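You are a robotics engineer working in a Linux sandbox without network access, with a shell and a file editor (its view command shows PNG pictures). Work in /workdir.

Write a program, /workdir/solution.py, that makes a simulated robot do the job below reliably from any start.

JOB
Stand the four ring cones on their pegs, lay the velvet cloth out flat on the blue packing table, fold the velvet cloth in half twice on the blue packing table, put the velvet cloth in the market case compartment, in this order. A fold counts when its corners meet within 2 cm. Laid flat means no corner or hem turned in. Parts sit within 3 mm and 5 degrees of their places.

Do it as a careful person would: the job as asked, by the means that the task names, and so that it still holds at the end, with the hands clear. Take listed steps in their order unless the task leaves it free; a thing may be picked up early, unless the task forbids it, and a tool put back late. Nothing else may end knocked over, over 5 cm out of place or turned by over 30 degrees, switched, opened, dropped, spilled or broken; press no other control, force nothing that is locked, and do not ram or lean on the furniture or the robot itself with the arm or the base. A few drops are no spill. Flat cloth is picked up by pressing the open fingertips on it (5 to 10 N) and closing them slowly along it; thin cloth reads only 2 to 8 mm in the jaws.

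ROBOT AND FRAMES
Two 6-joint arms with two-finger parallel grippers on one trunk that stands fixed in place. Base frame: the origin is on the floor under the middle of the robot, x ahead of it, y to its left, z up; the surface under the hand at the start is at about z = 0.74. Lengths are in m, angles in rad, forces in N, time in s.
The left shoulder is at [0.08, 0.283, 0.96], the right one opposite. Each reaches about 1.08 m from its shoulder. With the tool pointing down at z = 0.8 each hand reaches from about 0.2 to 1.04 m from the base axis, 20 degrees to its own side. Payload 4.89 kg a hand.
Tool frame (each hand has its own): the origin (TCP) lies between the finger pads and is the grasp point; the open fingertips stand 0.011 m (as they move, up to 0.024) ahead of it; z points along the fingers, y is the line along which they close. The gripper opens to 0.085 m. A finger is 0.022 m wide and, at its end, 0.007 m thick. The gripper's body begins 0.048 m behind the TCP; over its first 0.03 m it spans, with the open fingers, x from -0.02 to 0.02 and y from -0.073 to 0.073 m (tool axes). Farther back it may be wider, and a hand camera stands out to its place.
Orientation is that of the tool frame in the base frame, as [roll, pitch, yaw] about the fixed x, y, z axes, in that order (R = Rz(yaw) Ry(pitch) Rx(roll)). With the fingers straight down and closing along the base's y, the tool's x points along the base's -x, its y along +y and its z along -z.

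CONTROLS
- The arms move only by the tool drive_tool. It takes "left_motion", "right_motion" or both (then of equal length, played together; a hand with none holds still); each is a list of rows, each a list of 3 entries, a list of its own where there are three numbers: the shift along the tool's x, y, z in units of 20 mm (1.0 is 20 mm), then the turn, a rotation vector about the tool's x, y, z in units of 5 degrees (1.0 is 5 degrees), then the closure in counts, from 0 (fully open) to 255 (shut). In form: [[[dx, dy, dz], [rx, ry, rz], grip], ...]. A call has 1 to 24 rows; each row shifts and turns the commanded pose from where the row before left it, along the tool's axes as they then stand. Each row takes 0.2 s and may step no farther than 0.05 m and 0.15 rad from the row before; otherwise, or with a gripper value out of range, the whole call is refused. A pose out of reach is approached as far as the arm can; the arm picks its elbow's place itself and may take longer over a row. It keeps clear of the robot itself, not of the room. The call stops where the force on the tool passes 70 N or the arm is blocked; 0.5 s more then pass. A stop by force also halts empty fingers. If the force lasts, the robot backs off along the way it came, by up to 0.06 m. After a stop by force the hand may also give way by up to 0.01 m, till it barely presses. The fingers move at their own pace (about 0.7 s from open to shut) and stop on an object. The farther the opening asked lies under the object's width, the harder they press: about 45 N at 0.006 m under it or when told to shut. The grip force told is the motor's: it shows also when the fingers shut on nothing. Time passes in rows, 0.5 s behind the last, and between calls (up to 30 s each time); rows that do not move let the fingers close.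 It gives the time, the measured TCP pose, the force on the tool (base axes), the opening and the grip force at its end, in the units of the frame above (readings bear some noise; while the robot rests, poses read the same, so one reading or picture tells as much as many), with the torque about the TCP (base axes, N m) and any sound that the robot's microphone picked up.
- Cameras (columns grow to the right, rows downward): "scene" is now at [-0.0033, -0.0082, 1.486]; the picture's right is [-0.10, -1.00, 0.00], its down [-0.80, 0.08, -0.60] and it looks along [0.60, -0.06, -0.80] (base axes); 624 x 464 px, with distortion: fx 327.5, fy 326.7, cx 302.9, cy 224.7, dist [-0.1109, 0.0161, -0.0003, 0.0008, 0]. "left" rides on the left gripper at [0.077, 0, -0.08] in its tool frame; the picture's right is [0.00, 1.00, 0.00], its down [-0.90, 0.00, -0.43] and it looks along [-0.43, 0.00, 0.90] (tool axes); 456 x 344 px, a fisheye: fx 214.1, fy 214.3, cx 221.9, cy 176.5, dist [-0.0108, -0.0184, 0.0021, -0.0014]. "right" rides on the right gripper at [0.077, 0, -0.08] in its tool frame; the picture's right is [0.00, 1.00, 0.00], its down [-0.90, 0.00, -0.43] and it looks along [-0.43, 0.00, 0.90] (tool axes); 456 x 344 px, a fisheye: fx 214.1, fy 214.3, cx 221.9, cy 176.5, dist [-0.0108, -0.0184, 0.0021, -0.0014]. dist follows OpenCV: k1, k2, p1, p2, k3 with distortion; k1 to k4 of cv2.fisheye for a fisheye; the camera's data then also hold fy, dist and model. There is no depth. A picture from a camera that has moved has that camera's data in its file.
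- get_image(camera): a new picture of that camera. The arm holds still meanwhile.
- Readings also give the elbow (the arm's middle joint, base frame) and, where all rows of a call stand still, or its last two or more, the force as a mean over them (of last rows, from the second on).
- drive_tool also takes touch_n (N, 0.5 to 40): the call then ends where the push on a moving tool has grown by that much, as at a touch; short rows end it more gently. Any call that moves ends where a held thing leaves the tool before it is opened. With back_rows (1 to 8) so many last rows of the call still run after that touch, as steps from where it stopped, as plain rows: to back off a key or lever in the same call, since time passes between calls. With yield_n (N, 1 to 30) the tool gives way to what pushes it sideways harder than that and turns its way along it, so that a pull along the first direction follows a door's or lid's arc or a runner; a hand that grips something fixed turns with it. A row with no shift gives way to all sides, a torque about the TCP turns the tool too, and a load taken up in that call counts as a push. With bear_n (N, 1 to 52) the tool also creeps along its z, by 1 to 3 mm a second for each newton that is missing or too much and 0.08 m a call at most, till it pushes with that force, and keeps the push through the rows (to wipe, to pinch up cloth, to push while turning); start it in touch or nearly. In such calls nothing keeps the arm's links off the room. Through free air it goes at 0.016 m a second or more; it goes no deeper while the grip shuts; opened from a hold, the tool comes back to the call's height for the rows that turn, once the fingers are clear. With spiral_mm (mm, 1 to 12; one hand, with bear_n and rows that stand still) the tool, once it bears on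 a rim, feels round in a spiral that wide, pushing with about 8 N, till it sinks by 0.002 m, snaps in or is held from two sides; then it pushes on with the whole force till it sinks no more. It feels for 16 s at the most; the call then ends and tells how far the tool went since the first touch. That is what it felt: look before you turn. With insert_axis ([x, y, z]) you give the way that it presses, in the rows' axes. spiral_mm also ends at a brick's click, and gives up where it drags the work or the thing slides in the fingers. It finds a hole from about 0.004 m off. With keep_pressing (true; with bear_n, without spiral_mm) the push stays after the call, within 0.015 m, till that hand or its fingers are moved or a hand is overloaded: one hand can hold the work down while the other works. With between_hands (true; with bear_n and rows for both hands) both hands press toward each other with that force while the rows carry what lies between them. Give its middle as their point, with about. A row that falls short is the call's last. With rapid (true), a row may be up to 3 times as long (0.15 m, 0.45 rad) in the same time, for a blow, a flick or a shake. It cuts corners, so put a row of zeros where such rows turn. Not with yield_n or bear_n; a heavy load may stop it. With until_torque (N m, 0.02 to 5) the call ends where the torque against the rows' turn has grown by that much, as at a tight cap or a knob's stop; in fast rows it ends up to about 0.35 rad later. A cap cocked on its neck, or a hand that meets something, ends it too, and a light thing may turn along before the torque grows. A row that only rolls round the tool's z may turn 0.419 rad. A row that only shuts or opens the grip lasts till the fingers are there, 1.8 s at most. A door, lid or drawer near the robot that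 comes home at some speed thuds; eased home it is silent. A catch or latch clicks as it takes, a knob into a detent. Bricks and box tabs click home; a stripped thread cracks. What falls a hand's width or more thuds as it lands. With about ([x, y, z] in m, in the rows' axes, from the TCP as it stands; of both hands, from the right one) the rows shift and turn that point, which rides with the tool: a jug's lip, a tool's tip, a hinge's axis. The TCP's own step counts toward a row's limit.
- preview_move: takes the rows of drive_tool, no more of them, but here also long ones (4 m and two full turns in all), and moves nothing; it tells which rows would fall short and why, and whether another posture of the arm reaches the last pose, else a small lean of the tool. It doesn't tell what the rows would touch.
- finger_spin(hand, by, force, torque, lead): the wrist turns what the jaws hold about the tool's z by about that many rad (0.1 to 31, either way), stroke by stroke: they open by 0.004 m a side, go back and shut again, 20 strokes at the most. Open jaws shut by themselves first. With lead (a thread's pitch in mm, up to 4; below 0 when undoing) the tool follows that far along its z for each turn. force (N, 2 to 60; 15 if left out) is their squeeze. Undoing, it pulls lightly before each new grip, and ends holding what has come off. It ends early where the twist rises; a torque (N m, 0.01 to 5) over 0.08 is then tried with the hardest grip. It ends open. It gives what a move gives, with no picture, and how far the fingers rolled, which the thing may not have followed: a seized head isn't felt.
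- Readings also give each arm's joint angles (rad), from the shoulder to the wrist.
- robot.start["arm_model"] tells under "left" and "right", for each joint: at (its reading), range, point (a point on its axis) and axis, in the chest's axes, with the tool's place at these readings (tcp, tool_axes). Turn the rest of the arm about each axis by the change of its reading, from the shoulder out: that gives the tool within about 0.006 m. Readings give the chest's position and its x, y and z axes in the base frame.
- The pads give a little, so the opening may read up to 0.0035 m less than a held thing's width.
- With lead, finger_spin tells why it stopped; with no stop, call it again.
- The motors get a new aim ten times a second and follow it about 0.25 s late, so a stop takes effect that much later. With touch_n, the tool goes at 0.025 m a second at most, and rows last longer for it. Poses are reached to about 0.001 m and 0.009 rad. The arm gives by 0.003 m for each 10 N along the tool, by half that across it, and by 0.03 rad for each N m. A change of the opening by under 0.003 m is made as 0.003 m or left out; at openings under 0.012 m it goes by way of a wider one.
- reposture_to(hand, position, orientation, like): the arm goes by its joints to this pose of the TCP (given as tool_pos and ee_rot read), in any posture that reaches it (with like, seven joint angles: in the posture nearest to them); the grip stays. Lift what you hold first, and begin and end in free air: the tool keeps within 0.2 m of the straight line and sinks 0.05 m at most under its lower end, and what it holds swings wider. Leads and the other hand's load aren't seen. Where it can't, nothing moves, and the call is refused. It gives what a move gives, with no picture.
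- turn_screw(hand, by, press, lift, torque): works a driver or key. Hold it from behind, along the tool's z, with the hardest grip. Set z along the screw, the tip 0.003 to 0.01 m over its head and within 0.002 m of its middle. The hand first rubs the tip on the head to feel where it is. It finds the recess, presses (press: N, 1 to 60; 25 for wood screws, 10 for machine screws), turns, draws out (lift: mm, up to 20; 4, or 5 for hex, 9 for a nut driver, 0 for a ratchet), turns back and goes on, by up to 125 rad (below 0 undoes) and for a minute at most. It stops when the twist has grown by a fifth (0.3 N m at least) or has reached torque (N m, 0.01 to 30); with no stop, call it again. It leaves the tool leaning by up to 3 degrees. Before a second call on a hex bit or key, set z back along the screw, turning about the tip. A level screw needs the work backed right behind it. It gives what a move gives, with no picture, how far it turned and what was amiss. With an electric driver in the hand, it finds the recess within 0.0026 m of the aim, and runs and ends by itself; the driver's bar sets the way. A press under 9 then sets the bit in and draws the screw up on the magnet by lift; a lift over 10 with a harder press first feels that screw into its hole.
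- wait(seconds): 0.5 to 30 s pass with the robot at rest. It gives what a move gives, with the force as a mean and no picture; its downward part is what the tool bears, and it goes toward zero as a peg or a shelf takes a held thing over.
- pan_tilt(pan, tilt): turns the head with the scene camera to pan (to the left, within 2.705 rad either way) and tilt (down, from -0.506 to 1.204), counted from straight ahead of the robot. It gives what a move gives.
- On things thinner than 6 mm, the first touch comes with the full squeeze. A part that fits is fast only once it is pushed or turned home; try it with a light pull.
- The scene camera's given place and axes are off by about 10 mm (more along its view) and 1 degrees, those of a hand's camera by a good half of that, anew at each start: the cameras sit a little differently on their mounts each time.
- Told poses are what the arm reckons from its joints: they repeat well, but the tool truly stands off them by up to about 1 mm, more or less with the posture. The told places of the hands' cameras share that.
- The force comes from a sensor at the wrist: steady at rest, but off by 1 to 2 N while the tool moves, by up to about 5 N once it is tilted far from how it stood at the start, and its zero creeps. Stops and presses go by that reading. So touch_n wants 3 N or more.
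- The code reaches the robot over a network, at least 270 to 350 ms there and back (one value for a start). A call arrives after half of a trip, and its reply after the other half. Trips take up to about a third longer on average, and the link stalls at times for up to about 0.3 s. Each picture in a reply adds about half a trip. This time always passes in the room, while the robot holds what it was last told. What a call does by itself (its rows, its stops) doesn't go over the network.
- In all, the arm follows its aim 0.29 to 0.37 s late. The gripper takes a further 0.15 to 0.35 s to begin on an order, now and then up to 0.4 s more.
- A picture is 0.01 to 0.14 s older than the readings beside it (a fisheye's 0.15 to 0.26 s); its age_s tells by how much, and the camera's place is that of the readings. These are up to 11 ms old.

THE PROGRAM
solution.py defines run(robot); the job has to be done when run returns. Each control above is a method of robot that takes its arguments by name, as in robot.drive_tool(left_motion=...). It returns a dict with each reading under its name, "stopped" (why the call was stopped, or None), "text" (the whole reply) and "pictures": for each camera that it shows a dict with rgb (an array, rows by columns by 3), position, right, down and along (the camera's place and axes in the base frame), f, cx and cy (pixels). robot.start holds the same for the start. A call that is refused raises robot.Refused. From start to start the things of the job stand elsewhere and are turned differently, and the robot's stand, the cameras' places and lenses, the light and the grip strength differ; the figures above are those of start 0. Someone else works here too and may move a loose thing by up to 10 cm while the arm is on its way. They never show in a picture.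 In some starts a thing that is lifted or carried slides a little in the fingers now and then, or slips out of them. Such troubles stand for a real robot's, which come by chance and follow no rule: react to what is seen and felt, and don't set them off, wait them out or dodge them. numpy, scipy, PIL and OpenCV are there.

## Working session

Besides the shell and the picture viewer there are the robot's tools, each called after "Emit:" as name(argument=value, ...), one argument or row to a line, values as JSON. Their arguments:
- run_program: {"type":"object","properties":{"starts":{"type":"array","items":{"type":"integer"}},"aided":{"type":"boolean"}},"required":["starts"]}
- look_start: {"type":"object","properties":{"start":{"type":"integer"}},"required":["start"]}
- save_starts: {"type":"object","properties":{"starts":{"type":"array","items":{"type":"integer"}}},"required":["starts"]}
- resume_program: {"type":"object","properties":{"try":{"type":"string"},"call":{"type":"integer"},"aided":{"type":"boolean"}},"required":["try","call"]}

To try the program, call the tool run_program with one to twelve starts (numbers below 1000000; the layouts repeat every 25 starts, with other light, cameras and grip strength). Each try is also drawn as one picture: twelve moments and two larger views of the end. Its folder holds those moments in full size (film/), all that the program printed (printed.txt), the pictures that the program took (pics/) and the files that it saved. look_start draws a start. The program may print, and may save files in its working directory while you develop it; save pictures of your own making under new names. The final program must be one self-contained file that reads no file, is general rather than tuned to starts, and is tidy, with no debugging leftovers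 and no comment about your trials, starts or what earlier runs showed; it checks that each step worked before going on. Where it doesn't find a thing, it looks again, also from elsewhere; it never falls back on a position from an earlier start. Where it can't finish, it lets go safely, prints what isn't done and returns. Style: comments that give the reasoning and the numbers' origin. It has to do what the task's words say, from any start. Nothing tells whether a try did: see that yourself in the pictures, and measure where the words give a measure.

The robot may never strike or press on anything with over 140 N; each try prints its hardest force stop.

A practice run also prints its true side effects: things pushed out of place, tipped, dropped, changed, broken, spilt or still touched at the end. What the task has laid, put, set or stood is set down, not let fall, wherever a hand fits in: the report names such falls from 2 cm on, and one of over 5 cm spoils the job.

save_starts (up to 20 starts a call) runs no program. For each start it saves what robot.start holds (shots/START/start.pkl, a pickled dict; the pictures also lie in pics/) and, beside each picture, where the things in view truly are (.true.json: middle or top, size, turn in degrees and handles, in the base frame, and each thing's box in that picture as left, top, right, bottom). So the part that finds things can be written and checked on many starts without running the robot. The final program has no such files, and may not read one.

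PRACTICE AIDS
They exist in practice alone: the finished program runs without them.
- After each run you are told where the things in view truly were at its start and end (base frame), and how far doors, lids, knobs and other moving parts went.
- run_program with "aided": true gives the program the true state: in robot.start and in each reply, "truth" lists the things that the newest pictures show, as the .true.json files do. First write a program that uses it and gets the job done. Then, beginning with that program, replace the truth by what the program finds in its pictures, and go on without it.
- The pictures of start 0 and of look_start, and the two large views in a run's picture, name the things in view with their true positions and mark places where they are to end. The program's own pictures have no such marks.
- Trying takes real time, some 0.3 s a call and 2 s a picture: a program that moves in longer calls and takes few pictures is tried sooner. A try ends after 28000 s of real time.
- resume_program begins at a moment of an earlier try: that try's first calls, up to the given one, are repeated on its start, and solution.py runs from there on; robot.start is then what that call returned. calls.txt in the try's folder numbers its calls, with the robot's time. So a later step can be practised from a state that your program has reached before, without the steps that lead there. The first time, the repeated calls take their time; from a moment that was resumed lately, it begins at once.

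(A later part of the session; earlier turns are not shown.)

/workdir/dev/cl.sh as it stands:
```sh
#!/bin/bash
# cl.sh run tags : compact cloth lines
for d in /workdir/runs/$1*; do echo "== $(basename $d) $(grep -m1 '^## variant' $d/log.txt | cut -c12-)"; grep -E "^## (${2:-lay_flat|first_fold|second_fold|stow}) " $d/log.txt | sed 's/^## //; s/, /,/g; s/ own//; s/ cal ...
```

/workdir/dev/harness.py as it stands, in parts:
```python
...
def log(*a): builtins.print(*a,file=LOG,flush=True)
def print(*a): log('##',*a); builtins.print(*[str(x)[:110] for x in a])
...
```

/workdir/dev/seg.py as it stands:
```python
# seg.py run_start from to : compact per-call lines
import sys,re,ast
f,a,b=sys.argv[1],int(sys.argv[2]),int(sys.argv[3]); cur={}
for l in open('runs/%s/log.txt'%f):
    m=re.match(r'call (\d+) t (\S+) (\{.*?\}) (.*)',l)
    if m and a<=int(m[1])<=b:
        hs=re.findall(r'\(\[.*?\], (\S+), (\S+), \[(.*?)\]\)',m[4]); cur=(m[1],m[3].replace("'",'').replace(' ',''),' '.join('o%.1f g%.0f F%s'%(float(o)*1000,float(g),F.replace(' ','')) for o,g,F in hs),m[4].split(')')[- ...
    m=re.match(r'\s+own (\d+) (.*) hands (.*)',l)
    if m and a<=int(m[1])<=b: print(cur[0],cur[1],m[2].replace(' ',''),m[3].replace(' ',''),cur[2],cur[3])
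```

Emit:
run_program(
  starts=[6,7,8,9,10,11,14,15,16,17,18,25],
  aided=true,
)

```text
start 6: the program ran to its end; ended at 541 s after 230 calls; force stops 0; side effects: none; picture: runs/037_start6/film.png
truly, at the start (base frame, m): market case middle [0.632, 0.122, 0.756], turned -138.0 degrees; ring cone middle [0.857, 0.073, 0.786], turned 143.0 degrees; ring cone middle [0.819, 0.022, 0.786], turned 143.0 degrees; ring cone middle [0.781, -0.029, 0.786], turned 143.0 degrees; ring cone middle [0.743, -0.081, 0.786], turned 143.0 degrees; velvet cloth middle [0.949, 0.301, 0.755], its own corners [[0.97, 0.364, 0.741], [0.883, 0.323, 0.741], [0.879, 0.163, 0.741], [1.029, 0.34, 0.741]], 35% lying open; blue packing table top [0.902, 0.23, 0.74], turned 135.0 degrees; market case compartment top [0.603, 0.096, 0.746], turned -138.0 degrees; grey cone board middle [0.8, -0.004, 0.743], turned -127.0 degrees
truly, at the end (base frame, m): market case middle [0.891, 0.383, 0.756], turned -138.0 degrees; ring cone middle [0.911, 0.507, 0.786], turned 174.0 degrees; ring cone middle [0.946, 0.469, 0.786], turned 134.0 degrees; ring cone middle [0.982, 0.43, 0.786], turned 134.0 degrees; ring cone middle [1.017, 0.392, 0.786], turned 143.0 degrees; velvet cloth middle [0.621, 0.261, 0.743], its own corners [[0.614, 0.356, 0.753], [0.614, 0.357, 0.733], [0.613, 0.362, 0.734], [0.603, 0.352, 0.735]], 27% lying open; blue packing table top [0.902, 0.23, 0.74], turned 135.0 degrees; market case compartment top [0.863, 0.357, 0.746], turned -138.0 degrees
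CRASH Mishap("the cloth didn't slide to the table's edge")

start 7: the program ran to its end; ended at 549 s after 230 calls; force stops 0; side effects: none; picture: runs/037_start7/film.png
truly, at the start (base frame, m): market case middle [0.637, 0.131, 0.756], turned -139.0 degrees; ring cone middle [0.871, 0.097, 0.786], turned 143.0 degrees; ring cone middle [0.832, 0.045, 0.786], turned 143.0 degrees; ring cone middle [0.794, -0.006, 0.786], turned 143.0 degrees; ring cone middle [0.755, -0.057, 0.786], turned 143.0 degrees; velvet cloth middle [0.949, 0.301, 0.755], its own corners [[0.97, 0.364, 0.741], [0.883, 0.323, 0.741], [0.879, 0.163, 0.741], [1.029, 0.34, 0.741]], 35% lying open; blue packing table top [0.902, 0.23, 0.74], turned 135.0 degrees; market case compartment top [0.608, 0.106, 0.746], turned -139.0 degrees
truly, at the end (base frame, m): market case middle [0.886, 0.387, 0.756], turned -138.0 degrees; ring cone middle [0.906, 0.511, 0.786], turned 174.0 degrees; ring cone middle [0.941, 0.472, 0.786], turned 135.0 degrees; ring cone middle [0.976, 0.434, 0.786], turned 134.0 degrees; ring cone middle [1.011, 0.395, 0.786], turned 144.0 degrees; velvet cloth middle [0.664, 0.301, 0.744], its own corners [[0.57, 0.292, 0.753], [0.564, 0.295, 0.746], [0.563, 0.29, 0.741], [0.572, 0.283, 0.741]], 26% lying open; blue packing table top [0.902, 0.23, 0.74], turned 135.0 degrees; market case compartment top [0.857, 0.361, 0.746], turned -138.0 degrees
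CRASH Mishap("the cloth didn't slide to the table's edge")

start 8: the program ran to its end; ended at 548 s after 230 calls; force stops 0; side effects: none; picture: runs/037_start8/film.png
truly, at the start (base frame, m): market case middle [0.643, 0.166, 0.756], turned -137.0 degrees; ring cone middle [0.87, 0.102, 0.786], turned 153.0 degrees; ring cone middle [0.84, 0.045, 0.786], turned 153.0 degrees; ring cone middle [0.811, -0.012, 0.786], turned 153.0 degrees; ring cone middle [0.782, -0.069, 0.786], turned 153.0 degrees; velvet cloth middle [0.949, 0.301, 0.755], its own corners [[0.97, 0.364, 0.741], [0.883, 0.323, 0.741], [0.879, 0.163, 0.741], [1.029, 0.34, 0.741]], 35% lying open; blue packing table top [0.902, 0.23, 0.74], turned 135.0 degrees; market case compartment top [0.614, 0.14, 0.746], turned -137.0 degrees
truly, at the end (base frame, m): market case middle [0.635, 0.167, 0.756], turned -136.0 degrees; ring cone middle [0.651, 0.291, 0.786], turned 174.0 degrees; ring cone middle [0.687, 0.253, 0.786], turned 134.0 degrees; ring cone middle [0.723, 0.216, 0.786], turned 134.0 degrees; ring cone middle [0.759, 0.179, 0.786], turned 153.0 degrees; velvet cloth middle [0.579, 0.183, 0.763], its own corners [[0.58, 0.268, 0.798], [0.554, 0.262, 0.782], [0.569, 0.273, 0.775], [0.569, 0.266, 0.789]], 21% lying open; blue packing table top [0.902, 0.23, 0.74], turned 135.0 degrees; market case compartment top [0.607, 0.139, 0.746], turned -136.0 degrees; grey cone board middle [0.826, 0.017, 0.743], turned -117.0 degrees

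start 9: the program ran to its end; ended at 602 s after 239 calls; force stops 0; side effects: none; picture: runs/037_start9/film.png
truly, at the start (base frame, m): market case middle [0.61, 0.112, 0.756], turned -140.0 degrees; ring cone middle [0.88, 0.115, 0.786], turned 136.0 degrees; ring cone middle [0.836, 0.069, 0.786], turned 136.0 degrees; ring cone middle [0.791, 0.023, 0.786], turned 136.0 degrees; ring cone middle [0.747, -0.023, 0.786], turned 136.0 degrees; velvet cloth middle [0.949, 0.301, 0.755], its own corners [[0.97, 0.364, 0.741], [0.883, 0.323, 0.741], [0.879, 0.163, 0.741], [1.029, 0.34, 0.741]], 35% lying open; blue packing table top [0.902, 0.23, 0.74], turned 135.0 degrees; market case compartment top [0.58, 0.087, 0.746], turned -140.0 degrees; grey cone board middle [0.814, 0.046, 0.743], turned -134.0 degrees
truly, at the end (base frame, m): market case middle [0.607, 0.112, 0.756], turned -140.0 degrees; ring cone middle [0.632, 0.235, 0.786], turned 177.0 degrees; ring cone middle [0.666, 0.195, 0.786], turned 136.0 degrees; ring cone middle [0.699, 0.156, 0.786], turned 136.0 degrees; ring cone middle [0.732, 0.116, 0.786], turned 136.0 degrees; velvet cloth middle [0.579, 0.095, 0.755], its own corners [[0.498, 0.12, 0.754], [0.487, 0.108, 0.762], [0.48, 0.091, 0.747], [0.518, 0.109, 0.747]], 25% lying open; blue packing table top [0.902, 0.23, 0.74], turned 135.0 degrees; market case compartment top [0.577, 0.087, 0.746], turned -140.0 degrees; grey cone board middle [0.814, 0.046, 0.743], turned -134.0 degrees

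start 10: the program ran to its end; ended at 580 s after 244 calls; force stops 0; side effects: none; picture: runs/037_start10/film.png
truly, at the start (base frame, m): market case middle [0.62, 0.135, 0.756], turned -137.0 degrees; ring cone middle [0.881, 0.029, 0.786], turned 121.0 degrees; ring cone middle [0.826, -0.004, 0.786], turned 121.0 degrees; ring cone middle [0.771, -0.036, 0.786], turned 121.0 degrees; ring cone middle [0.716, -0.069, 0.786], turned 121.0 degrees; velvet cloth middle [0.949, 0.301, 0.755], its own corners [[0.97, 0.364, 0.741], [0.883, 0.323, 0.741], [0.879, 0.163, 0.741], [1.029, 0.34, 0.741]], 35% lying open; blue packing table top [0.902, 0.23, 0.74], turned 135.0 degrees; market case compartment top [0.592, 0.109, 0.746], turned -137.0 degrees; grey cone board middle [0.799, -0.02, 0.743], turned -149.0 degrees
truly, at the end (base frame, m): market case middle [0.879, 0.393, 0.756], turned -137.0 degrees; ring cone middle [0.898, 0.517, 0.786], turned -110.0 degrees; ring cone middle [0.933, 0.478, 0.786], turned -150.0 degrees; ring cone middle [0.968, 0.44, 0.786], turned -151.0 degrees; ring cone middle [1.004, 0.402, 0.786], turned 120.0 degrees; velvet cloth middle [0.615, 0.267, 0.741], its own corners [[0.617, 0.361, 0.739], [0.622, 0.354, 0.712], [0.621, 0.356, 0.712], [0.615, 0.352, 0.715]], 25% lying open; blue packing table top [0.902, 0.23, 0.74], turned 135.0 degrees; market case compartment top [0.85, 0.366, 0.746], turned -137.0 degrees
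CRASH Mishap("the cloth didn't slide to the table's edge")

start 11: the program ran to its end; ended at 563 s after 231 calls; force stops 0; side effects: none; picture: runs/037_start11/film.png
truly, at the start (base frame, m): market case middle [0.651, 0.178, 0.756], turned -135.0 degrees; ring cone middle [0.86, 0.099, 0.786], turned 150.0 degrees; ring cone middle [0.828, 0.043, 0.786], turned 150.0 degrees; ring cone middle [0.796, -0.012, 0.786], turned 150.0 degrees; ring cone middle [0.763, -0.067, 0.786], turned 150.0 degrees; velvet cloth middle [0.949, 0.301, 0.755], its own corners [[0.97, 0.364, 0.741], [0.883, 0.323, 0.741], [0.879, 0.163, 0.741], [1.029, 0.34, 0.741]], 35% lying open; blue packing table top [0.902, 0.23, 0.74], turned 135.0 degrees; market case compartment top [0.624, 0.151, 0.746], turned -135.0 degrees
truly, at the end (base frame, m): market case middle [0.648, 0.176, 0.756], turned -134.0 degrees; ring cone middle [0.661, 0.301, 0.786], turned 171.0 degrees; ring cone middle [0.698, 0.265, 0.786], turned 130.0 degrees; ring cone middle [0.735, 0.229, 0.786], turned 130.0 degrees; ring cone middle [0.772, 0.193, 0.786], turned 150.0 degrees; velvet cloth middle [0.617, 0.148, 0.755], its own corners [[0.528, 0.169, 0.754], [0.525, 0.161, 0.754], [0.515, 0.167, 0.753], [0.522, 0.158, 0.747]], 25% lying open; blue packing table top [0.902, 0.23, 0.74], turned 135.0 degrees; market case compartment top [0.621, 0.148, 0.746], turned -134.0 degrees; grey cone board middle [0.812, 0.016, 0.743], turned -120.0 degrees

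start 14: the program ran to its end; ended at 580 s after 248 calls; force stops 0; side effects: none; picture: runs/037_start14/film.png
truly, at the start (base frame, m): market case middle [0.647, 0.14, 0.756], turned -130.0 degrees; ring cone middle [0.842, 0.095, 0.786], turned 144.0 degrees; ring cone middle [0.804, 0.043, 0.786], turned 144.0 degrees; ring cone middle [0.766, -0.008, 0.786], turned 144.0 degrees; ring cone middle [0.728, -0.06, 0.786], turned 144.0 degrees; velvet cloth middle [0.949, 0.301, 0.755], its own corners [[0.97, 0.364, 0.741], [0.883, 0.323, 0.741], [0.879, 0.163, 0.741], [1.029, 0.34, 0.741]], 35% lying open; blue packing table top [0.902, 0.23, 0.74], turned 135.0 degrees; market case compartment top [0.622, 0.11, 0.746], turned -130.0 degrees; grey cone board middle [0.785, 0.018, 0.743], turned -126.0 degrees
truly, at the end (base frame, m): market case middle [0.892, 0.388, 0.756], turned -130.0 degrees; ring cone middle [0.895, 0.513, 0.786], turned -177.0 degrees; ring cone middle [0.935, 0.48, 0.786], turned 143.0 degrees; ring cone middle [0.975, 0.446, 0.786], turned 144.0 degrees; ring cone middle [1.015, 0.413, 0.786], turned 151.0 degrees; velvet cloth middle [0.627, 0.285, 0.74], its own corners [[0.632, 0.378, 0.731], [0.636, 0.369, 0.709], [0.634, 0.37, 0.709], [0.632, 0.37, 0.713]], 24% lying open; blue packing table top [0.902, 0.23, 0.74], turned 135.0 degrees; market case compartment top [0.867, 0.358, 0.746], turned -130.0 degrees
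cones, trying again: stopped in row 7 (left hand): the held thing left the tool; the commanded pose is now the measured one
CRASH Mishap("the cloth didn't slide to the table's edge")

start 15: the program ran to its end; ended at 722 s after 315 calls; force stops 0; side effects: none; picture: runs/037_start15/film.png
truly, at the start (base frame, m): market case middle [0.617, 0.128, 0.756], turned -138.0 degrees; ring cone middle [0.822, 0.076, 0.786], turned 161.0 degrees; ring cone middle [0.801, 0.016, 0.786], turned 161.0 degrees; ring cone middle [0.78, -0.045, 0.786], turned 161.0 degrees; ring cone middle [0.759, -0.105, 0.786], turned 161.0 degrees; velvet cloth middle [0.949, 0.301, 0.755], its own corners [[0.97, 0.364, 0.741], [0.883, 0.323, 0.741], [0.879, 0.163, 0.741], [1.029, 0.34, 0.741]], 35% lying open; blue packing table top [0.902, 0.23, 0.74], turned 135.0 degrees; market case compartment top [0.588, 0.102, 0.746], turned -138.0 degrees; grey cone board middle [0.791, -0.015, 0.743], turned -109.0 degrees
truly, at the end (base frame, m): market case middle [0.874, 0.401, 0.756], turned -136.0 degrees; ring cone middle [0.89, 0.525, 0.786], turned 172.0 degrees; ring cone middle [0.926, 0.487, 0.786], turned 132.0 degrees; ring cone middle [0.962, 0.449, 0.786], turned -140.0 degrees; ring cone middle [0.999, 0.412, 0.786], turned 161.0 degrees; velvet cloth middle [0.647, 0.302, 0.74], its own corners [[0.551, 0.306, 0.732], [0.555, 0.301, 0.716], [0.561, 0.294, 0.711], [0.568, 0.291, 0.712]], 25% lying open; blue packing table top [0.902, 0.23, 0.74], turned 135.0 degrees; market case compartment top [0.845, 0.374, 0.746], turned -136.0 degrees
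cones, trying again: stopped in row 9 (left hand): the held thing left the tool; the commanded pose is now the measured one
cones, trying again: the jaws didn't get round a cone
CRASH Mishap("the cloth didn't slide to the table's edge")

start 16: the program ran to its end; ended at 567 s after 230 calls; force stops 0; side effects: none; picture: runs/037_start16/film.png
truly, at the start (base frame, m): market case middle [0.638, 0.148, 0.756], turned -136.0 degrees; ring cone middle [0.89, 0.094, 0.786], turned 133.0 degrees; ring cone middle [0.843, 0.051, 0.786], turned 133.0 degrees; ring cone middle [0.796, 0.007, 0.786], turned 133.0 degrees; ring cone middle [0.749, -0.036, 0.786], turned 133.0 degrees; velvet cloth middle [0.949, 0.301, 0.755], its own corners [[0.97, 0.364, 0.741], [0.883, 0.323, 0.741], [0.879, 0.163, 0.741], [1.029, 0.34, 0.741]], 35% lying open; blue packing table top [0.902, 0.23, 0.74], turned 135.0 degrees; market case compartment top [0.61, 0.121, 0.746], turned -136.0 degrees; grey cone board middle [0.82, 0.029, 0.743], turned -137.0 degrees
truly, at the end (base frame, m): market case middle [0.639, 0.151, 0.756], turned -136.0 degrees; ring cone middle [0.655, 0.276, 0.786], turned 172.0 degrees; ring cone middle [0.691, 0.238, 0.786], turned 132.0 degrees; ring cone middle [0.727, 0.201, 0.786], turned 132.0 degrees; ring cone middle [0.763, 0.163, 0.786], turned 132.0 degrees; velvet cloth middle [0.616, 0.142, 0.754], its own corners [[0.599, 0.232, 0.754], [0.598, 0.239, 0.747], [0.595, 0.241, 0.75], [0.595, 0.233, 0.751]], 24% lying open; blue packing table top [0.902, 0.23, 0.74], turned 135.0 degrees; market case compartment top [0.61, 0.124, 0.746], turned -136.0 degrees; grey cone board middle [0.82, 0.029, 0.743],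 turned -137.0 degrees

start 17: the program ran to its end; ended at 656 s after 264 calls; force stops 0; side effects: none; picture: runs/037_start17/film.png
truly, at the start (base frame, m): market case middle [0.627, 0.116, 0.756], turned -134.0 degrees; ring cone middle [0.833, 0.08, 0.786], turned 132.0 degrees; ring cone middle [0.785, 0.037, 0.786], turned 132.0 degrees; ring cone middle [0.737, -0.006, 0.786], turned 132.0 degrees; ring cone middle [0.689, -0.048, 0.786], turned 132.0 degrees; velvet cloth middle [0.949, 0.301, 0.755], its own corners [[0.97, 0.364, 0.741], [0.883, 0.323, 0.741], [0.879, 0.163, 0.741], [1.029, 0.34, 0.741]], 35% lying open; blue packing table top [0.902, 0.23, 0.74], turned 135.0 degrees; market case compartment top [0.6, 0.088, 0.746], turned -134.0 degrees; grey cone board middle [0.761, 0.016, 0.743], turned -138.0 degrees
truly, at the end (base frame, m): market case middle [0.624, 0.125, 0.756], turned -132.0 degrees; ring cone middle [0.631, 0.25, 0.786], turned -176.0 degrees; ring cone middle [0.67, 0.215, 0.786], turned -136.0 degrees; ring cone middle [0.709, 0.18, 0.786], turned -137.0 degrees; ring cone middle [0.747, 0.145, 0.786], turned 142.0 degrees; velvet cloth middle [0.587, 0.105, 0.749], its own corners [[0.49, 0.11, 0.755], [0.487, 0.117, 0.753], [0.487, 0.119, 0.752], [0.49, 0.115, 0.747]], 27% lying open; blue packing table top [0.902, 0.23, 0.74], turned 135.0 degrees; market case compartment top [0.597, 0.096, 0.746], turned -132.0 degrees; grey cone board middle [0.763, 0.017, 0.743], turned -137.0 degrees

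start 18: the program ran to its end; ended at 600 s after 249 calls; force stops 0; side effects: none; picture: runs/037_start18/film.png
truly, at the start (base frame, m): market case middle [0.634, 0.156, 0.756], turned -136.0 degrees; ring cone middle [0.892, 0.071, 0.786], turned 136.0 degrees; ring cone middle [0.848, 0.024, 0.786], turned 136.0 degrees; ring cone middle [0.804, -0.022, 0.786], turned 136.0 degrees; ring cone middle [0.76, -0.068, 0.786], turned 136.0 degrees; velvet cloth middle [0.949, 0.301, 0.755], its own corners [[0.97, 0.364, 0.741], [0.883, 0.323, 0.741], [0.879, 0.163, 0.741], [1.029, 0.34, 0.741]], 35% lying open; blue packing table top [0.902, 0.23, 0.74], turned 135.0 degrees; market case compartment top [0.606, 0.129, 0.746], turned -136.0 degrees; grey cone board middle [0.826, 0.001, 0.743], turned -134.0 degrees
truly, at the end (base frame, m): market case middle [0.63, 0.16, 0.756], turned -134.0 degrees; ring cone middle [0.642, 0.285, 0.786], turned 178.0 degrees; ring cone middle [0.68, 0.249, 0.786], turned -132.0 degrees; ring cone middle [0.717, 0.213, 0.786], turned 138.0 degrees; ring cone middle [0.755, 0.176, 0.786], turned 138.0 degrees; velvet cloth middle [0.605, 0.151, 0.755], its own corners [[0.581, 0.242, 0.755], [0.575, 0.242, 0.747], [0.574, 0.245, 0.748], [0.572, 0.24, 0.75]], 23% lying open; blue packing table top [0.902, 0.23, 0.74], turned 135.0 degrees; market case compartment top [0.603, 0.132, 0.746], turned -134.0 degrees; grey cone board middle [0.826, 0.001, 0.743], turned -134.0 degrees

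start 25: the program ran to its end; ended at 639 s after 254 calls; force stops 0; side effects: none; picture: runs/037_start25/film.png
truly, at the start (base frame, m): market case middle [0.651, 0.161, 0.756], turned -134.0 degrees; ring cone middle [0.792, 0.075, 0.786], turned 134.0 degrees; ring cone middle [0.746, 0.03, 0.786], turned 134.0 degrees; ring cone middle [0.7, -0.015, 0.786], turned 134.0 degrees; ring cone middle [0.655, -0.059, 0.786], turned 134.0 degrees; velvet cloth middle [0.949, 0.301, 0.755], its own corners [[0.97, 0.364, 0.741], [0.883, 0.323, 0.741], [0.879, 0.163, 0.741], [1.029, 0.34, 0.741]], 35% lying open; blue packing table top [0.902, 0.23, 0.74], turned 135.0 degrees; market case compartment top [0.624, 0.133, 0.746], turned -134.0 degrees; grey cone board middle [0.723, 0.008, 0.743], turned -136.0 degrees
truly, at the end (base frame, m): market case middle [0.647, 0.162, 0.756], turned -133.0 degrees; ring cone middle [0.657, 0.287, 0.786], turned -85.0 degrees; ring cone middle [0.695, 0.251, 0.786], turned -134.0 degrees; ring cone middle [0.733, 0.217, 0.786], turned -134.0 degrees; ring cone middle [0.771, 0.181, 0.786], turned 146.0 degrees; velvet cloth middle [0.627, 0.148, 0.756], its own corners [[0.602, 0.24, 0.759], [0.601, 0.239, 0.747], [0.595, 0.241, 0.747], [0.598, 0.24, 0.749]], 23% lying open; blue packing table top [0.902, 0.23, 0.74], turned 135.0 degrees; market case compartment top [0.621, 0.133, 0.746], turned -133.0 degrees; grey cone board middle [0.723, 0.004, 0.743], turned -134.0 degrees
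```

```bash
cd /workdir && dev/cl.sh 037 "first_fold|second_fold|stow" 130; grep -E "^## (second_fold|drag|find) " runs/037_start10/log.txt | tail -9 | sed 's/^## //; s/, /,/g; s/ own//; s/ call//; s/open [0-9.]* //' | cut -c1-190
```

```text
== 037_start10 10 ('A', 10, 0.042)
first_fold 185 [[303,-50,1],[7,-48,1],[3,-48,2],[294,-48,13]] top 0.753 GAPS [4.0,15.0] shear -8
second_fold 208 [[450,-266,24],[441,-261,1],[441,-265,2],[459,-267,3]] top 0.764 GAP3d 25 level 19
== 037_start11 11 ('B', 10, 0.042)
first_fold 162 [[4,-58,1],[21,-42,1],[309,-51,3],[298,-51,1]] top 0.758 GAPS [11.0,23.0] shear 2
second_fold 186 [[539,-274,9],[551,-265,9],[555,-272,6],[555,-262,1]] top 0.765 GAP3d 22 level 20
stow 220 [[659,-36,14],[651,-40,14],[649,-28,12],[648,-39,7]] top 0.777 GAP3d 14 level 13
== 037_start14 14 ('A', 20, 0.06)
first_fold 189 [[306,-52,1],[10,-51,1],[9,-50,3],[298,-51,13]] top 0.753 GAPS [3.0,15.0] shear -7
second_fold 212 [[452,-264,22],[444,-260,1],[441,-261,2],[459,-266,2]] top 0.764 GAP3d 23 level 18
== 037_start15 15 ('B', 20, 0.06)
first_fold 247 [[4,-54,1],[10,-48,2],[306,-48,4],[298,-50,1]] top 0.753 GAPS [9.0,9.0] shear 7
second_fold 279 [[551,-264,13],[553,-266,5],[553,-265,2],[553,-257,1]] top 0.758 GAP3d 14 level 8
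== 037_start16 16 ('A', 10, 0.042)
first_fold 170 [[304,-49,1],[8,-48,1],[4,-48,6],[296,-48,14]] top 0.754 GAPS [7.0,16.0] shear -6
second_fold 193 [[449,-261,27],[438,-260,1],[438,-264,6],[462,-261,4]] top 0.769 GAP3d 28 level 24
stow 219 [[773,-43,14],[778,-38,7],[776,-34,10],[771,-40,11]] top 0.781 GAP3d 11 level 10
== 037_start17 17 ('B', 10, 0.042)
first_fold 184 [[9,-49,1],[13,-46,3],[309,-49,4],[302,-50,1]] top 0.754 GAPS [5.0,7.0] shear 5
second_fold 208 [[557,-262,11],[553,-268,8],[553,-269,5],[552,-264,1]] top 0.768 GAP3d 11 level 8
stow 242 [[644,-54,15],[647,-47,13],[648,-45,12],[648,-49,7]] top 0.76 GAP3d 10 level 9
== 037_start18 18 ('A', 20, 0.042)
first_fold 173 [[307,-50,1],[11,-48,3],[9,-50,6],[301,-51,12]] top 0.752 GAPS [4.0,13.0] shear -7
second_fold 204 [[445,-264,20],[439,-263,2],[440,-264,5],[457,-266,3]] top 0.76 GAP3d 21 level 19
stow 238 [[770,-23,15],[766,-20,7],[768,-17,8],[763,-19,10]] top 0.783 GAP3d 10 level 8
== 037_start25 18 ('A', 20, 0.042)
first_fold 187 [[309,-52,1],[13,-47,2],[9,-47,4],[302,-48,9]] top 0.751 GAPS [5.0,12.0] shear -5
second_fold 210 [[445,-269,13],[439,-259,1],[439,-264,2],[445,-269,1]] top 0.758 GAP3d 17 level 11
stow 236 [[773,-41,19],[771,-41,7],[769,-34,7],[770,-36,9]] top 0.783 GAP3d 14 level 7
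== 037_start6 6 ('A', 20, 0.042)
first_fold 171 [[306,-49,1],[13,-53,2],[7,-49,7],[298,-51,13]] top 0.754 GAPS [9.0,14.0] shear -8
second_fold 194 [[445,-262,16],[439,-260,1],[436,-263,2],[454,-267,3]] top 0.763 GAP3d 18 level 18
== 037_start7 7 ('B', 20, 0.042)
first_fold 170 [[-1,-62,1],[13,-47,1],[303,-49,4],[290,-49,1]] top 0.756 GAPS [14.0,20.0] shear 4
second_fold 194 [[544,-268,13],[549,-272,6],[553,-270,2],[553,-258,1]] top 0.772 GAP3d 18 level 15
== 037_start8 8 ('A', 20, 0.06)
first_fold 170 [[309,-51,1],[12,-48,1],[11,-49,2],[301,-51,15]] top 0.755 GAPS [2.0,16.0] shear -7
second_fold 193 [[451,-265,22],[438,-260,1],[439,-262,2],[456,-267,3]] top 0.762 GAP3d 25 level 20
stow 219 [[781,-4,59],[760,11,41],[776,7,36],[772,2,49]] top 0.803 GAP3d 31 level 25
== 037_start9 9 ('B', 20, 0.06)
first_fold 170 [[-18,-66,1],[-2,-48,1],[293,-48,4],[279,-49,1]] top 0.758 GAPS [14.0,24.0] shear 7
second_fold 194 [[535,-269,8],[541,-269,8],[557,-271,7],[556,-260,1]] top 0.768 GAP3d 24 level 22
stow 228 [[680,-50,14],[665,-50,22],[648,-57,7],[687,-71,7]] top 0.774 GAP3d 42 level 42
find 210 [[450,-266,24],[441,-261,1],[441,-265,2],[459,-267,3]] top 0.764 quad [[592,-117],[442,-119],[442,-270],[589,-263]] sides [150,150,147,146] miss 0.006 area 0.0220 pic 41 box [152.0,
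drag 217 [[485,50,-8],[486,40,-28],[484,42,-29],[478,42,-24]] top 0.76 
find 220 [[485,50,-9],[486,40,-28],[484,42,-29],[478,42,-24]] top 0.76 quad [[511,9],[345,9],[420,-140],[550,-75]] sides [166,167,146,93] miss 0.048 area 0.0188 pic 43 box [151.0,152.0] GAP3
drag 226 [[536,39,-14],[538,27,-33],[537,29,-35],[531,31,-32]] top 0.76 
find 228 [[536,39,-14],[538,27,-33],[537,29,-35],[531,31,-32]] top 0.76 quad [[543,9],[392,9],[406,-103],[551,-90]] sides [151,112,145,99] miss 0.048 area 0.0156 pic 45 box [113.0,151.0] GAP
drag 234 [[539,35,-3],[540,27,-28],[539,29,-28],[532,31,-25]] top 0.761 
find 236 [[539,35,-3],[539,27,-28],[540,29,-28],[533,30,-25]] top 0.761 quad [[542,9],[392,9],[401,-103],[548,-99]] sides [150,113,147,108] miss 0.041 area 0.0163 pic 47 box [113.0,153.0] GA
drag 242 [[540,35,-1],[539,27,-28],[539,28,-28],[533,30,-26]] top 0.761 
find 244 [[540,35,-1],[539,27,-28],[540,29,-28],[533,30,-25]] top 0.761 quad [[542,9],[393,9],[402,-104],[547,-98]] sides [149,113,145,107] miss 0.040 area 0.0162 pic 49 box [113.0,151.0] GA
```

```bash
cd /workdir && for s in 7 15 6 11 17 16; do echo "== $s"; grep -E "^## (second_fold|drag|find|take_at_edge) " runs/037_start$s/log.txt | sed -n '/second_fold/,$p' | sed 's/^## //; s/, /,/g; s/ own//; s/ call//; s/open [0-9.]* //; s/top [0-9.]* //; s/^find \([0-9]*\) .*quad/find \1 quad/; s/ sides.* pic/ pic/; s/ box.*//' | cut -c1-100 | head -9; done; python3 dev/seg.py 037_start7 197 203
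```

```text
== 7
second_fold 194 [[544,-268,13],[549,-272,6],[553,-270,2],[553,-258,1]] GAP3d 18 level 15
find 196 quad [[561,-117],[414,-114],[408,-274],[554,-266]] pic 39
drag 203 [[455,12,14],[452,17,7],[448,15,2],[451,4,1]] 
find 206 quad [[601,9],[451,9],[483,-138],[615,-100]] pic 41
drag 212 [[457,19,14],[455,24,6],[452,22,1],[453,10,1]] 
find 214 quad [[602,9],[455,9],[474,-133],[615,-104]] pic 43
drag 220 [[460,20,13],[458,27,6],[454,24,1],[455,12,1]] 
find 222 quad [[603,9],[457,9],[472,-132],[614,-105]] pic 45
drag 228 [[460,20,13],[458,27,6],[454,24,1],[455,12,1]] 
== 15
second_fold 279 [[551,-264,13],[553,-266,5],[553,-265,2],[553,-257,1]] GAP3d 14 level 8
find 281 quad [[561,-113],[412,-113],[412,-264],[557,-262]] pic 56
drag 288 [[393,-36,13],[389,-36,5],[390,-37,2],[395,-42,1]] 
find 291 quad [[496,8],[367,-9],[497,-143],[628,-11]] pic 58
drag 297 [[455,42,-8],[455,36,-24],[454,27,-29],[457,20,-28]] 
find 299 quad [[600,9],[454,9],[447,-97],[593,-106]] pic 60
drag 305 [[455,42,-8],[455,36,-24],[454,27,-29],[457,20,-28]] 
find 307 quad [[600,9],[453,9],[446,-97],[593,-106]] pic 62
drag 313 [[455,42,-8],[455,36,-24],[454,27,-29],[457,20,-28]] 
== 6
second_fold 194 [[445,-262,16],[439,-260,1],[436,-263,2],[454,-267,3]] GAP3d 18 level 18
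find 196 quad [[593,-118],[443,-113],[439,-264],[584,-265]] pic 39
drag 203 [[534,37,9],[534,36,-10],[536,40,-10],[523,40,-8]] 
find 206 quad [[541,9],[397,9],[401,-113],[551,-102]] pic 41
drag 212 [[533,34,13],[534,35,-7],[537,39,-6],[523,39,-5]] 
find 214 quad [[541,9],[397,9],[401,-115],[551,-103]] pic 43
drag 220 [[533,34,13],[534,35,-7],[537,39,-6],[523,39,-5]] 
find 222 quad [[541,9],[397,9],[400,-114],[551,-104]] pic 45
drag 228 [[533,34,13],[534,35,-7],[537,39,-6],[523,39,-5]] 
== 11
second_fold 186 [[539,-274,9],[551,-265,9],[555,-272,6],[555,-262,1]] GAP3d 22 level 20
find 188 quad [[560,-125],[411,-123],[410,-273],[552,-273]] pic 38
drag 195 [[471,31,8],[464,23,9],[459,29,5],[459,18,0]] 
find 198 quad [[601,9],[460,9],[457,-122],[608,-119]] pic 40
drag 204 [[471,33,7],[464,26,8],[459,32,3],[459,21,0]] 
find 206 quad [[602,9],[460,9],[456,-121],[607,-115]] pic 42
take_at_edge 213 [[471,33,8],[464,26,7],[460,32,1],[459,22,1]] o4.3 g21 o85.2 g0
find 220 quad [[777,-59],[651,-19],[625,-183],[781,-197]] pic 44
find 231 quad [[463,-58],[338,-18],[312,-183],[466,-196]] pic 47
== 17
second_fold 208 [[557,-262,11],[553,-268,8],[553,-269,5],[552,-264,1]] GAP3d 11 level 8
find 210 quad [[558,-114],[413,-114],[408,-263],[560,-267]] pic 41
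drag 217 [[459,32,3],[463,37,-3],[464,34,-10],[464,25,-14]] 
find 220 quad [[603,9],[460,9],[460,-110],[608,-113]] pic 43
drag 226 [[459,30,5],[462,36,-1],[464,34,-8],[465,26,-12]] 
find 228 quad [[603,9],[459,9],[459,-111],[608,-115]] pic 45
take_at_edge 235 [[459,30,10],[462,36,10],[464,36,2],[464,31,1]] o4.5 g26 o85.1 g0
find 242 quad [[793,-62],[644,-41],[627,-190],[775,-211]] pic 47
find 264 quad [[424,-60],[274,-39],[258,-188],[407,-208]] pic 53
== 16
second_fold 193 [[449,-261,27],[438,-260,1],[438,-264,6],[462,-261,4]] GAP3d 28 level 24
find 195 quad [[593,-118],[440,-115],[441,-266],[583,-265]] pic 39
drag 202 [[533,35,8],[540,30,-5],[540,33,-4],[530,33,-5]] 
find 205 quad [[541,9],[397,9],[396,-115],[547,-112]] pic 41
take_at_edge 212 [[533,35,6],[539,31,-1],[541,34,3],[531,37,4]] o4.3 g21 o85.3 g0
find 219 quad [[777,-31],[667,-55],[645,-202],[801,-180]] pic 43
find 230 quad [[439,-31],[328,-55],[307,-201],[463,-180]] pic 46
197 {} [[544,-268,13],[549,-272,6],[553,-270,2],[553,-258,1]] [[484,-192,82],[-143,-166,310]] o84.6 g0 F-0.1,-0.4,0.4 
199 {} [[547,-266,13],[551,-271,6],[553,-270,1],[554,-258,1]] [[485,-193,24],[-143,-166,310]] o84.6 g0 F-0.3,-0.4,1.0 
200 {bear_n:4} [[549,-265,13],[551,-271,6],[553,-270,1],[553,-258,1]] [[485,-193,18],[-143,-167,310]] o84.6 g0 F-0.6,-0.5,0.8 
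201 {bear_n:4} [[400,-52,14],[398,-45,7],[395,-49,3],[397,-61,1]] [[477,-106,15],[-143,-166,310]] o85.4 g2 F-0.2,-2.3,3.3 
202 {bear_n:4} [[454,10,13],[452,17,7],[448,14,2],[450,2,1]] [[531,-44,14],[-143,-166,310]] o85.4 g1 F-0.1,-2.4,4.5 
203 {} [[455,12,14],[452,17,7],[448,15,2],[451,4,1]] [[532,-43,63],[-143,-167,310]] o84.6 g0 F-0.5,-0.2,-0.1 
```

```bash
cd /workdir && python3 dev/seg.py 037_start15 283 305 | sed 's/,\[-14[0-9],-16[0-9],3[01][0-9]\]//'; python3 dev/seg.py 037_start10 212 217| sed 's/,\[-14[0-9],-16[0-9],3[01][0-9]\]//'; python3 dev/seg.py 037_start14 216 221| sed 's/,\[-14[0-9],-16[0-9],3[01][0-9]\]//'; grep -A0 "^call 20[12] " runs/037_start7/log.txt | cut -c1-330
```

```text
284 {} [[551,-264,13],[553,-266,5],[553,-265,2],[553,-257,1]] [[485,-187,23]] o85.1 g0 F-0.2,0.3,1.5 
285 {bear_n:4} [[551,-264,13],[553,-266,5],[553,-265,2],[553,-257,1]] [[485,-187,20]] o85.1 g0 F-0.1,0.8,0.7 
286 {bear_n:4} [[354,-100,13],[350,-100,5],[351,-102,2],[356,-107,1]] [[475,-106,14]] o85.1 g0 F-0.4,-1.4,4.3 
287 {bear_n:4} [[393,-36,13],[389,-36,5],[390,-37,2],[395,-42,1]] [[514,-42,14]] o85.1 g0 F0.5,-1.3,4.4 
288 {} [[393,-36,13],[389,-36,5],[390,-37,2],[395,-42,1]] [[514,-41,63]] o85.1 g0 F-0.5,0.4,0.5 
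289 {} [[393,-36,13],[389,-36,5],[390,-37,2],[395,-42,1]] [[514,42,219]] o85.1 g0 F0.7,-0.1,1.1 
290 {} [[393,-36,13],[389,-36,5],[390,-37,2],[395,-42,1]] [[513,94,225]] o85.1 g0 F0.6,-0.3,1.5 
292 {} [[393,-36,13],[389,-36,5],[390,-37,2],[395,-42,1]] [[498,-39,83]] o85.1 g0 F-0.7,0.7,0.8 
294 {} [[393,-36,13],[389,-36,5],[390,-37,2],[395,-42,1]] [[497,-39,23]] o85.1 g0 F-0.8,0.5,1.2 
295 {bear_n:4} [[393,-36,13],[389,-36,5],[390,-37,2],[395,-42,1]] [[497,-39,19]] o85.1 g0 F-0.8,0.3,1.5 
296 {bear_n:4} [[456,44,-1],[455,41,-19],[455,33,-25],[457,27,-25]] [[514,-41,15]] o85.1 g0 F-0.5,0.2,3.1 
297 {} [[455,42,-8],[455,36,-24],[454,27,-29],[457,20,-28]] [[514,-41,64]] o85.1 g0 F-0.6,0.4,0.7 
298 {} [[455,42,-8],[455,36,-24],[454,27,-29],[457,20,-28]] [[515,94,225]] o85.1 g0 F1.1,0.5,1.3 
300 {} [[455,42,-8],[455,36,-24],[454,27,-29],[457,20,-28]] [[524,-27,83]] o85.1 g0 F-0.5,0.3,1.2 
302 {} [[455,42,-8],[455,36,-24],[454,27,-29],[457,20,-28]] [[524,-26,23]] o85.1 g0 F-0.5,0.6,1.0 
303 {bear_n:4} [[455,42,-8],[455,36,-24],[454,27,-29],[457,20,-28]] [[524,-26,20]] o85.1 g0 F-0.3,0.3,1.3 
304 {bear_n:4} [[455,42,-8],[455,36,-24],[454,27,-29],[457,20,-28]] [[514,-40,18]] o85.1 g0 F-0.8,0.3,1.0 
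305 {} [[455,42,-8],[455,36,-24],[454,27,-29],[457,20,-28]] [[515,-41,69]] o85.1 g0 F-0.6,0.5,0.4 
213 {} [[450,-266,24],[441,-261,1],[441,-265,2],[459,-267,3]] [[516,-192,24],[-143,-175,310]] o85.2 g0 F0.0,1.2,0.8 
214 {bear_n:4} [[450,-266,24],[441,-261,1],[441,-265,2],[459,-267,3]] [[516,-192,18],[-143,-175,310]] o85.2 g0 F0.0,0.7,0.7 
215 {bear_n:4} [[486,-14,20],[488,-11,1],[486,-7,2],[471,-13,4]] [[470,-104,14],[-144,-175,310]] o85.5 g0 F0.9,-0.1,3.3 
216 {bear_n:4} [[485,53,10],[486,48,-18],[484,50,-18],[478,49,-13]] [[469,-40,14],[-144,-175,310]] o85.5 g1 F0.8,-0.1,3.4 
217 {} [[485,50,-8],[486,40,-28],[484,42,-29],[478,42,-24]] [[468,-39,63],[-143,-175,310]] o85.2 g0 F0.0,1.2,-0.1 
217 {} [[451,-263,24],[444,-260,1],[441,-261,2],[459,-266,3]] [[517,-192,23],[-144,-173,310]] o85.3 g0 F0.4,0.1,1.0 
218 {bear_n:4} [[450,-262,25],[444,-260,1],[441,-261,2],[458,-265,3]] [[517,-192,18],[-144,-173,310]] o85.3 g0 F0.0,-0.1,0.5 
219 {bear_n:4} [[520,-21,13],[517,-19,1],[519,-17,2],[516,-17,4]] [[473,-105,14],[-144,-173,310]] o85.5 g1 F0.8,-0.7,3.4 
220 {bear_n:4} [[533,42,7],[531,41,-10],[531,43,-9],[528,43,-6]] [[486,-42,14],[-144,-173,310]] o85.5 g2 F0.9,-1.1,4.6 
221 {} [[535,42,-1],[531,36,-19],[531,38,-19],[528,39,-16]] [[486,-41,63],[-144,-173,310]] o85.3 g0 F0.0,0.0,0.2 
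call 201 t 487.9 {'bear_n': 4} ([0.6719, 0.2153, 0.7547], 0.0854, 1.6, [-0.2, -2.3, 3.3]) 
--
call 202 t 490.3 {'bear_n': 4} ([0.6655, 0.2979, 0.7543], 0.0854, 1.4, [-0.1, -2.4, 4.5]) 
```

```bash
cd /workdir && python3 dev/seg.py 037_start7 162 169; python3 dev/seg.py 037_start17 178 182;  python3 dev/seg.py 037_start9 164 168; python3 dev/seg.py 037_start11 156 160
```

```text
162 {bear_n:7} [[309,-295,7],[14,-307,1],[2,-15,1],[289,-4,10]] [[148,-37,23],[164,-268,23]] o43.7 g1 F-0.5,0.8,6.4 o43.7 g1 F-1.0,-0.5,6.8 
163 {bear_n:7} [[294,-297,7],[34,-310,1],[16,-15,3],[271,-5,15]] [[148,-37,25],[164,-267,25]] o10.1 g1 F-0.5,-0.6,7.5 o10.5 g1 F0.9,-0.6,6.6 
164 {} [[287,-301,7],[35,-309,1],[19,-13,2],[273,-7,14]] [[148,-36,25],[164,-268,25]] o2.0 g32 F-0.1,-0.4,3.5 o4.3 g5 F-0.2,0.3,6.0 
165 {} [[190,-310,44],[126,-293,27],[147,-9,22],[159,-21,24]] [[148,-36,178],[163,-268,178]] o2.0 g32 F-0.3,-0.3,-0.2 o2.0 g32 F0.7,0.6,-0.8 
166 {} [[1,-24,42],[15,23,17],[301,50,19],[285,36,22]] [[270,40,176],[41,6,175]] o2.0 g32 F-0.6,-0.6,0.2 o2.0 g32 F0.8,-0.3,-0.7 
167 {} [[-4,-68,1],[10,-53,1],[303,-49,3],[290,-49,1]] [[273,-180,32],[40,-180,31]] o2.0 g32 F-0.6,0.0,0.7 o2.0 g32 F0.5,0.3,-0.1 
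168 {} [[-1,-62,1],[13,-48,1],[303,-49,3],[290,-49,1]] [[273,-180,31],[40,-180,31]] o40.2 g0 F-0.5,0.3,0.6 o40.2 g0 F0.4,-0.5,-0.1 
169 {} [[-1,-62,1],[13,-47,1],[303,-49,4],[290,-49,1]] [[273,-210,110],[39,-210,110]] o40.2 g0 F-0.3,-0.6,0.1 o40.2 g0 F0.4,-0.4,-0.2 
178 {} [[293,-308,1],[32,-308,1],[27,-12,3],[284,-13,9]] [[157,-42,26],[162,-274,25]] o2.5 g27 F-3.9,3.9,21.6 o2.0 g27 F-2.8,0.2,6.0 
179 {} [[174,-309,20],[161,-306,19],[157,-12,21],[165,-16,24]] [[156,-42,178],[163,-275,177]] o2.0 g26 F-0.5,0.3,0.7 o2.0 g27 F-1.1,-0.2,-1.5 
180 {} [[14,-30,20],[15,-11,17],[302,47,19],[297,39,22]] [[274,38,177],[44,-8,176]] o2.0 g26 F-1.2,0.2,0.6 o2.0 g27 F-0.4,-0.1,-0.9 
181 {} [[9,-49,1],[14,-46,3],[309,-49,3],[302,-50,1]] [[276,-180,32],[42,-179,32]] o2.5 g27 F-0.6,0.1,0.6 o2.0 g26 F-1.7,0.2,-0.7 
182 {} [[9,-49,1],[13,-46,3],[309,-49,4],[302,-50,1]] [[276,-179,32],[42,-180,33]] o40.3 g0 F-0.6,0.3,0.4 o40.0 g0 F-1.8,0.0,-0.5 
164 {} [[274,-307,1],[16,-305,1],[11,-11,3],[267,-10,9]] [[141,-41,25],[148,-273,25]] o2.0 g44 F-0.5,-1.0,5.2 o4.5 g14 F-1.4,0.6,6.8 
165 {} [[169,-313,39],[116,-300,27],[136,-8,22],[153,-23,25]] [[141,-41,179],[147,-273,178]] o2.0 g44 F-0.7,-0.9,-0.3 o2.7 g7 F-0.7,0.6,-0.3 
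166 {} [[-4,-42,37],[-1,22,27],[289,53,18],[279,37,21]] [[258,39,175],[30,-8,177]] o2.0 g44 F-1.1,-1.7,0.4 o2.7 g8 F0.2,-0.1,0.2 
167 {} [[-17,-67,1],[-1,-49,1],[293,-48,4],[279,-49,1]] [[260,-180,31],[27,-180,33]] o2.0 g44 F-0.5,-1.1,0.7 o2.7 g8 F-0.6,0.6,0.1 
168 {} [[-18,-66,1],[-2,-48,1],[293,-48,4],[279,-49,1]] [[260,-179,31],[27,-180,33]] o40.0 g0 F-0.4,-1.1,0.2 o39.5 g0 F-0.8,0.2,0.2 
156 {} [[277,-317,1],[34,-309,1],[31,-16,2],[288,-22,12]] [[159,-44,25],[165,-277,26]] o2.4 g21 F-2.7,0.6,11.7 o2.4 g20 F0.8,1.8,6.9 
157 {} [[184,-320,40],[136,-302,26],[164,-19,22],[173,-26,24]] [[159,-43,178],[165,-278,178]] o2.4 g21 F-0.3,-0.7,-0.9 o2.4 g20 F0.1,0.2,-0.1 
158 {} [[7,-37,38],[21,-4,15],[305,42,18],[295,31,20]] [[277,38,175],[47,-8,175]] o2.4 g20 F-1.1,-1.1,-0.8 o2.4 g21 F0.3,0.1,0.1 
159 {} [[2,-66,1],[17,-51,1],[309,-51,3],[299,-51,1]] [[279,-180,32],[45,-179,31]] o2.4 g21 F-0.9,-0.6,-0.5 o2.4 g21 F0.0,0.4,0.6 
160 {} [[4,-57,1],[21,-42,1],[309,-51,3],[299,-51,1]] [[279,-180,32],[45,-179,31]] o40.3 g0 F-0.8,-0.3,-0.5 o40.3 g0 F-0.2,-0.1,0.0 
```

```bash
cd /workdir && cat > dev/t6.py <<'EOF'
import re,glob,ast,sys
for d in sorted(glob.glob('runs/03[67]_*')):
    out=[]
    for l in open(d+'/log.txt'):
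        m=re.match(r'## (draw_on|smooth|first_fold) call (\d+) own (\[\[.*?\]\])',l)
        if m: o=ast.literal_eval(m[3]); out.append('%s%s %s'%(m[1][0],m[2],[p[2] for p in o]))
    print(d[5:],*out[:5])
EOF
python3 dev/t6.py | sed 's/, /,/g'; python3 dev/seg.py 037_start16 146 153 | sed 's/,\[-14[0-9],-1[67][0-9],3[01][0-9]\]//'; python3 dev/seg.py 022_start5 3 12 | cut -c1-150
```

```text
036_start0
036_start1 d136 [1,1,1,19] s145 [1,1,1,5] s151 [1,1,1,6] f169 [1,1,3,8]
036_start12 d138 [1,1,4,22] s147 [1,1,2,10] s153 [1,1,1,10] f171 [1,2,3,13]
036_start13 d147 [6,1,2,21] s156 [6,1,2,7] s162 [6,1,1,8] f180 [1,2,7,11]
036_start18
036_start19 d164 [1,1,5,21] s177 [1,1,5,9] s183 [1,1,1,11] f201 [1,2,7,13]
036_start2 d148 [1,1,3,21] s157 [1,1,3,8] s163 [1,1,2,9] f181 [1,1,5,13]
036_start22 d159 [1,1,5,14] s168 [1,1,7,8] s174 [1,1,2,10] s183 [1,1,3,9] s191 [1,2,3,9]
036_start23 d174 [2,1,1,20] s183 [4,1,1,8] s189 [5,1,1,11] f207 [4,1,5,12]
036_start3 d140 [1,1,1,20] s149 [1,1,1,6] s155 [1,1,1,7] f173 [1,1,2,10]
036_start4 d141 [1,1,1,22] s150 [1,1,1,10] s156 [1,1,1,10] f178 [1,2,4,14]
036_start5 d137 [1,1,5,22] s146 [1,1,7,4] s152 [1,1,3,11] f170 [1,1,7,15]
037_start10 d152 [1,1,6,22] s161 [1,1,6,9] s167 [1,1,1,11] f185 [1,1,2,13]
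037_start11 d129 [1,1,1,20] s138 [1,1,1,11] s144 [1,1,1,12] f162 [1,1,3,1]
037_start14 d156 [1,1,1,21] s165 [1,1,1,8] s171 [1,1,1,10] f189 [1,1,3,13]
037_start15 d214 [7,1,1,22] s223 [7,1,1,3] s229 [7,1,1,5] f247 [1,2,4,1]
037_start16 d137 [1,1,6,22] s146 [1,1,7,9] s152 [1,1,3,10] f170 [1,1,6,14]
037_start17 d147 [1,1,7,22] s156 [1,1,8,4] s162 [1,1,3,8] f184 [1,3,4,1]
037_start18 d140 [1,1,2,22] s149 [1,1,1,10] s155 [1,1,3,12] f173 [1,3,6,12]
037_start25 d148 [1,1,4,22] s157 [1,1,4,3] s163 [1,1,1,5] f187 [1,2,4,9]
037_start6 d138 [1,1,1,21] s147 [1,1,1,3] s153 [1,1,1,7] f171 [1,2,7,13]
037_start7 d137 [7,1,4,20] s146 [7,1,2,3] s152 [7,1,1,10] f170 [1,1,4,1]
037_start8 d137 [1,1,1,21] s146 [1,1,1,5] s152 [1,1,1,11] f170 [1,1,2,15]
037_start9 d137 [1,1,7,22] s146 [1,1,6,8] s152 [1,1,1,9] f170 [1,1,4,1]
146 {} [[312,-314,1],[16,-317,1],[9,-22,7],[298,-20,9]] [[279,-43,62]] o44.3 g0 F-0.7,-0.5,-0.9 
147 {} [[312,-314,1],[16,-317,1],[9,-22,7],[298,-20,9]] [[53,-70,57]] o44.3 g0 F-0.1,-0.1,-0.6 
148 {} [[312,-314,1],[16,-317,1],[8,-21,4],[298,-20,9]] [[29,-47,27]] o44.3 g0 F0.0,0.2,-0.5 
149 {bear_n:5} [[312,-314,1],[16,-317,1],[8,-21,0],[298,-20,9]] [[29,-47,23]] o44.6 g1 F-1.3,1.0,5.6 
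150 {bear_n:5} [[305,-307,1],[13,-312,1],[16,-29,0],[295,-16,10]] [[29,-47,25]] o24.8 g1 F0.4,-1.1,4.5 
151 {bear_n:5} [[307,-307,1],[13,-312,1],[9,-22,0],[295,-16,10]] [[29,-47,23]] o43.9 g0 F0.2,-0.1,4.0 
152 {} [[307,-307,1],[13,-312,1],[6,-19,3],[295,-16,10]] [[30,-47,62]] o43.9 g0 F-0.2,-0.4,-0.5 
153 {} [[307,-307,1],[13,-312,1],[6,-19,3],[295,-16,10]] [[121,-2,221]] o74.2 g0 F-0.6,-0.3,-0.6 
4 {} [[306,-319,1],[13,-319,1],[8,-23,2],[288,-33,20]] [[259,-66,57],[-144,-170,310]] o42.8 g0 F-0.4,-0.5,-0.4 
5 {} [[306,-319,1],[13,-319,1],[8,-23,2],[300,-27,3]] [[282,-44,27],[-144,-170,310]] o42.8 g0 F-0.1,-0.5,0.2 
6 {bear_n:5} [[306,-319,1],[13,-319,1],[8,-23,2],[300,-27,0]] [[282,-44,23],[-144,-170,310]] o43.1 g1 F-1.4,0.4,5.5 
8 {bear_n:5} [[310,-316,2],[14,-318,1],[8,-23,1],[295,-34,0]] [[282,-45,25],[-144,-170,310]] o24.8 g0 F-1.8,1.3,6.5 
10 {bear_n:5} [[310,-316,2],[14,-318,1],[8,-23,1],[302,-25,0]] [[282,-44,23],[-144,-170,310]] o44.3 g1 F-1.6,0.1,2.7 
12 {} [[310,-316,2],[14,-318,1],[8,-23,1],[301,-25,2]] [[282,-44,62],[-144,-170,310]] o44.3 g0 F-1.1,-0.7,-0.5 
```

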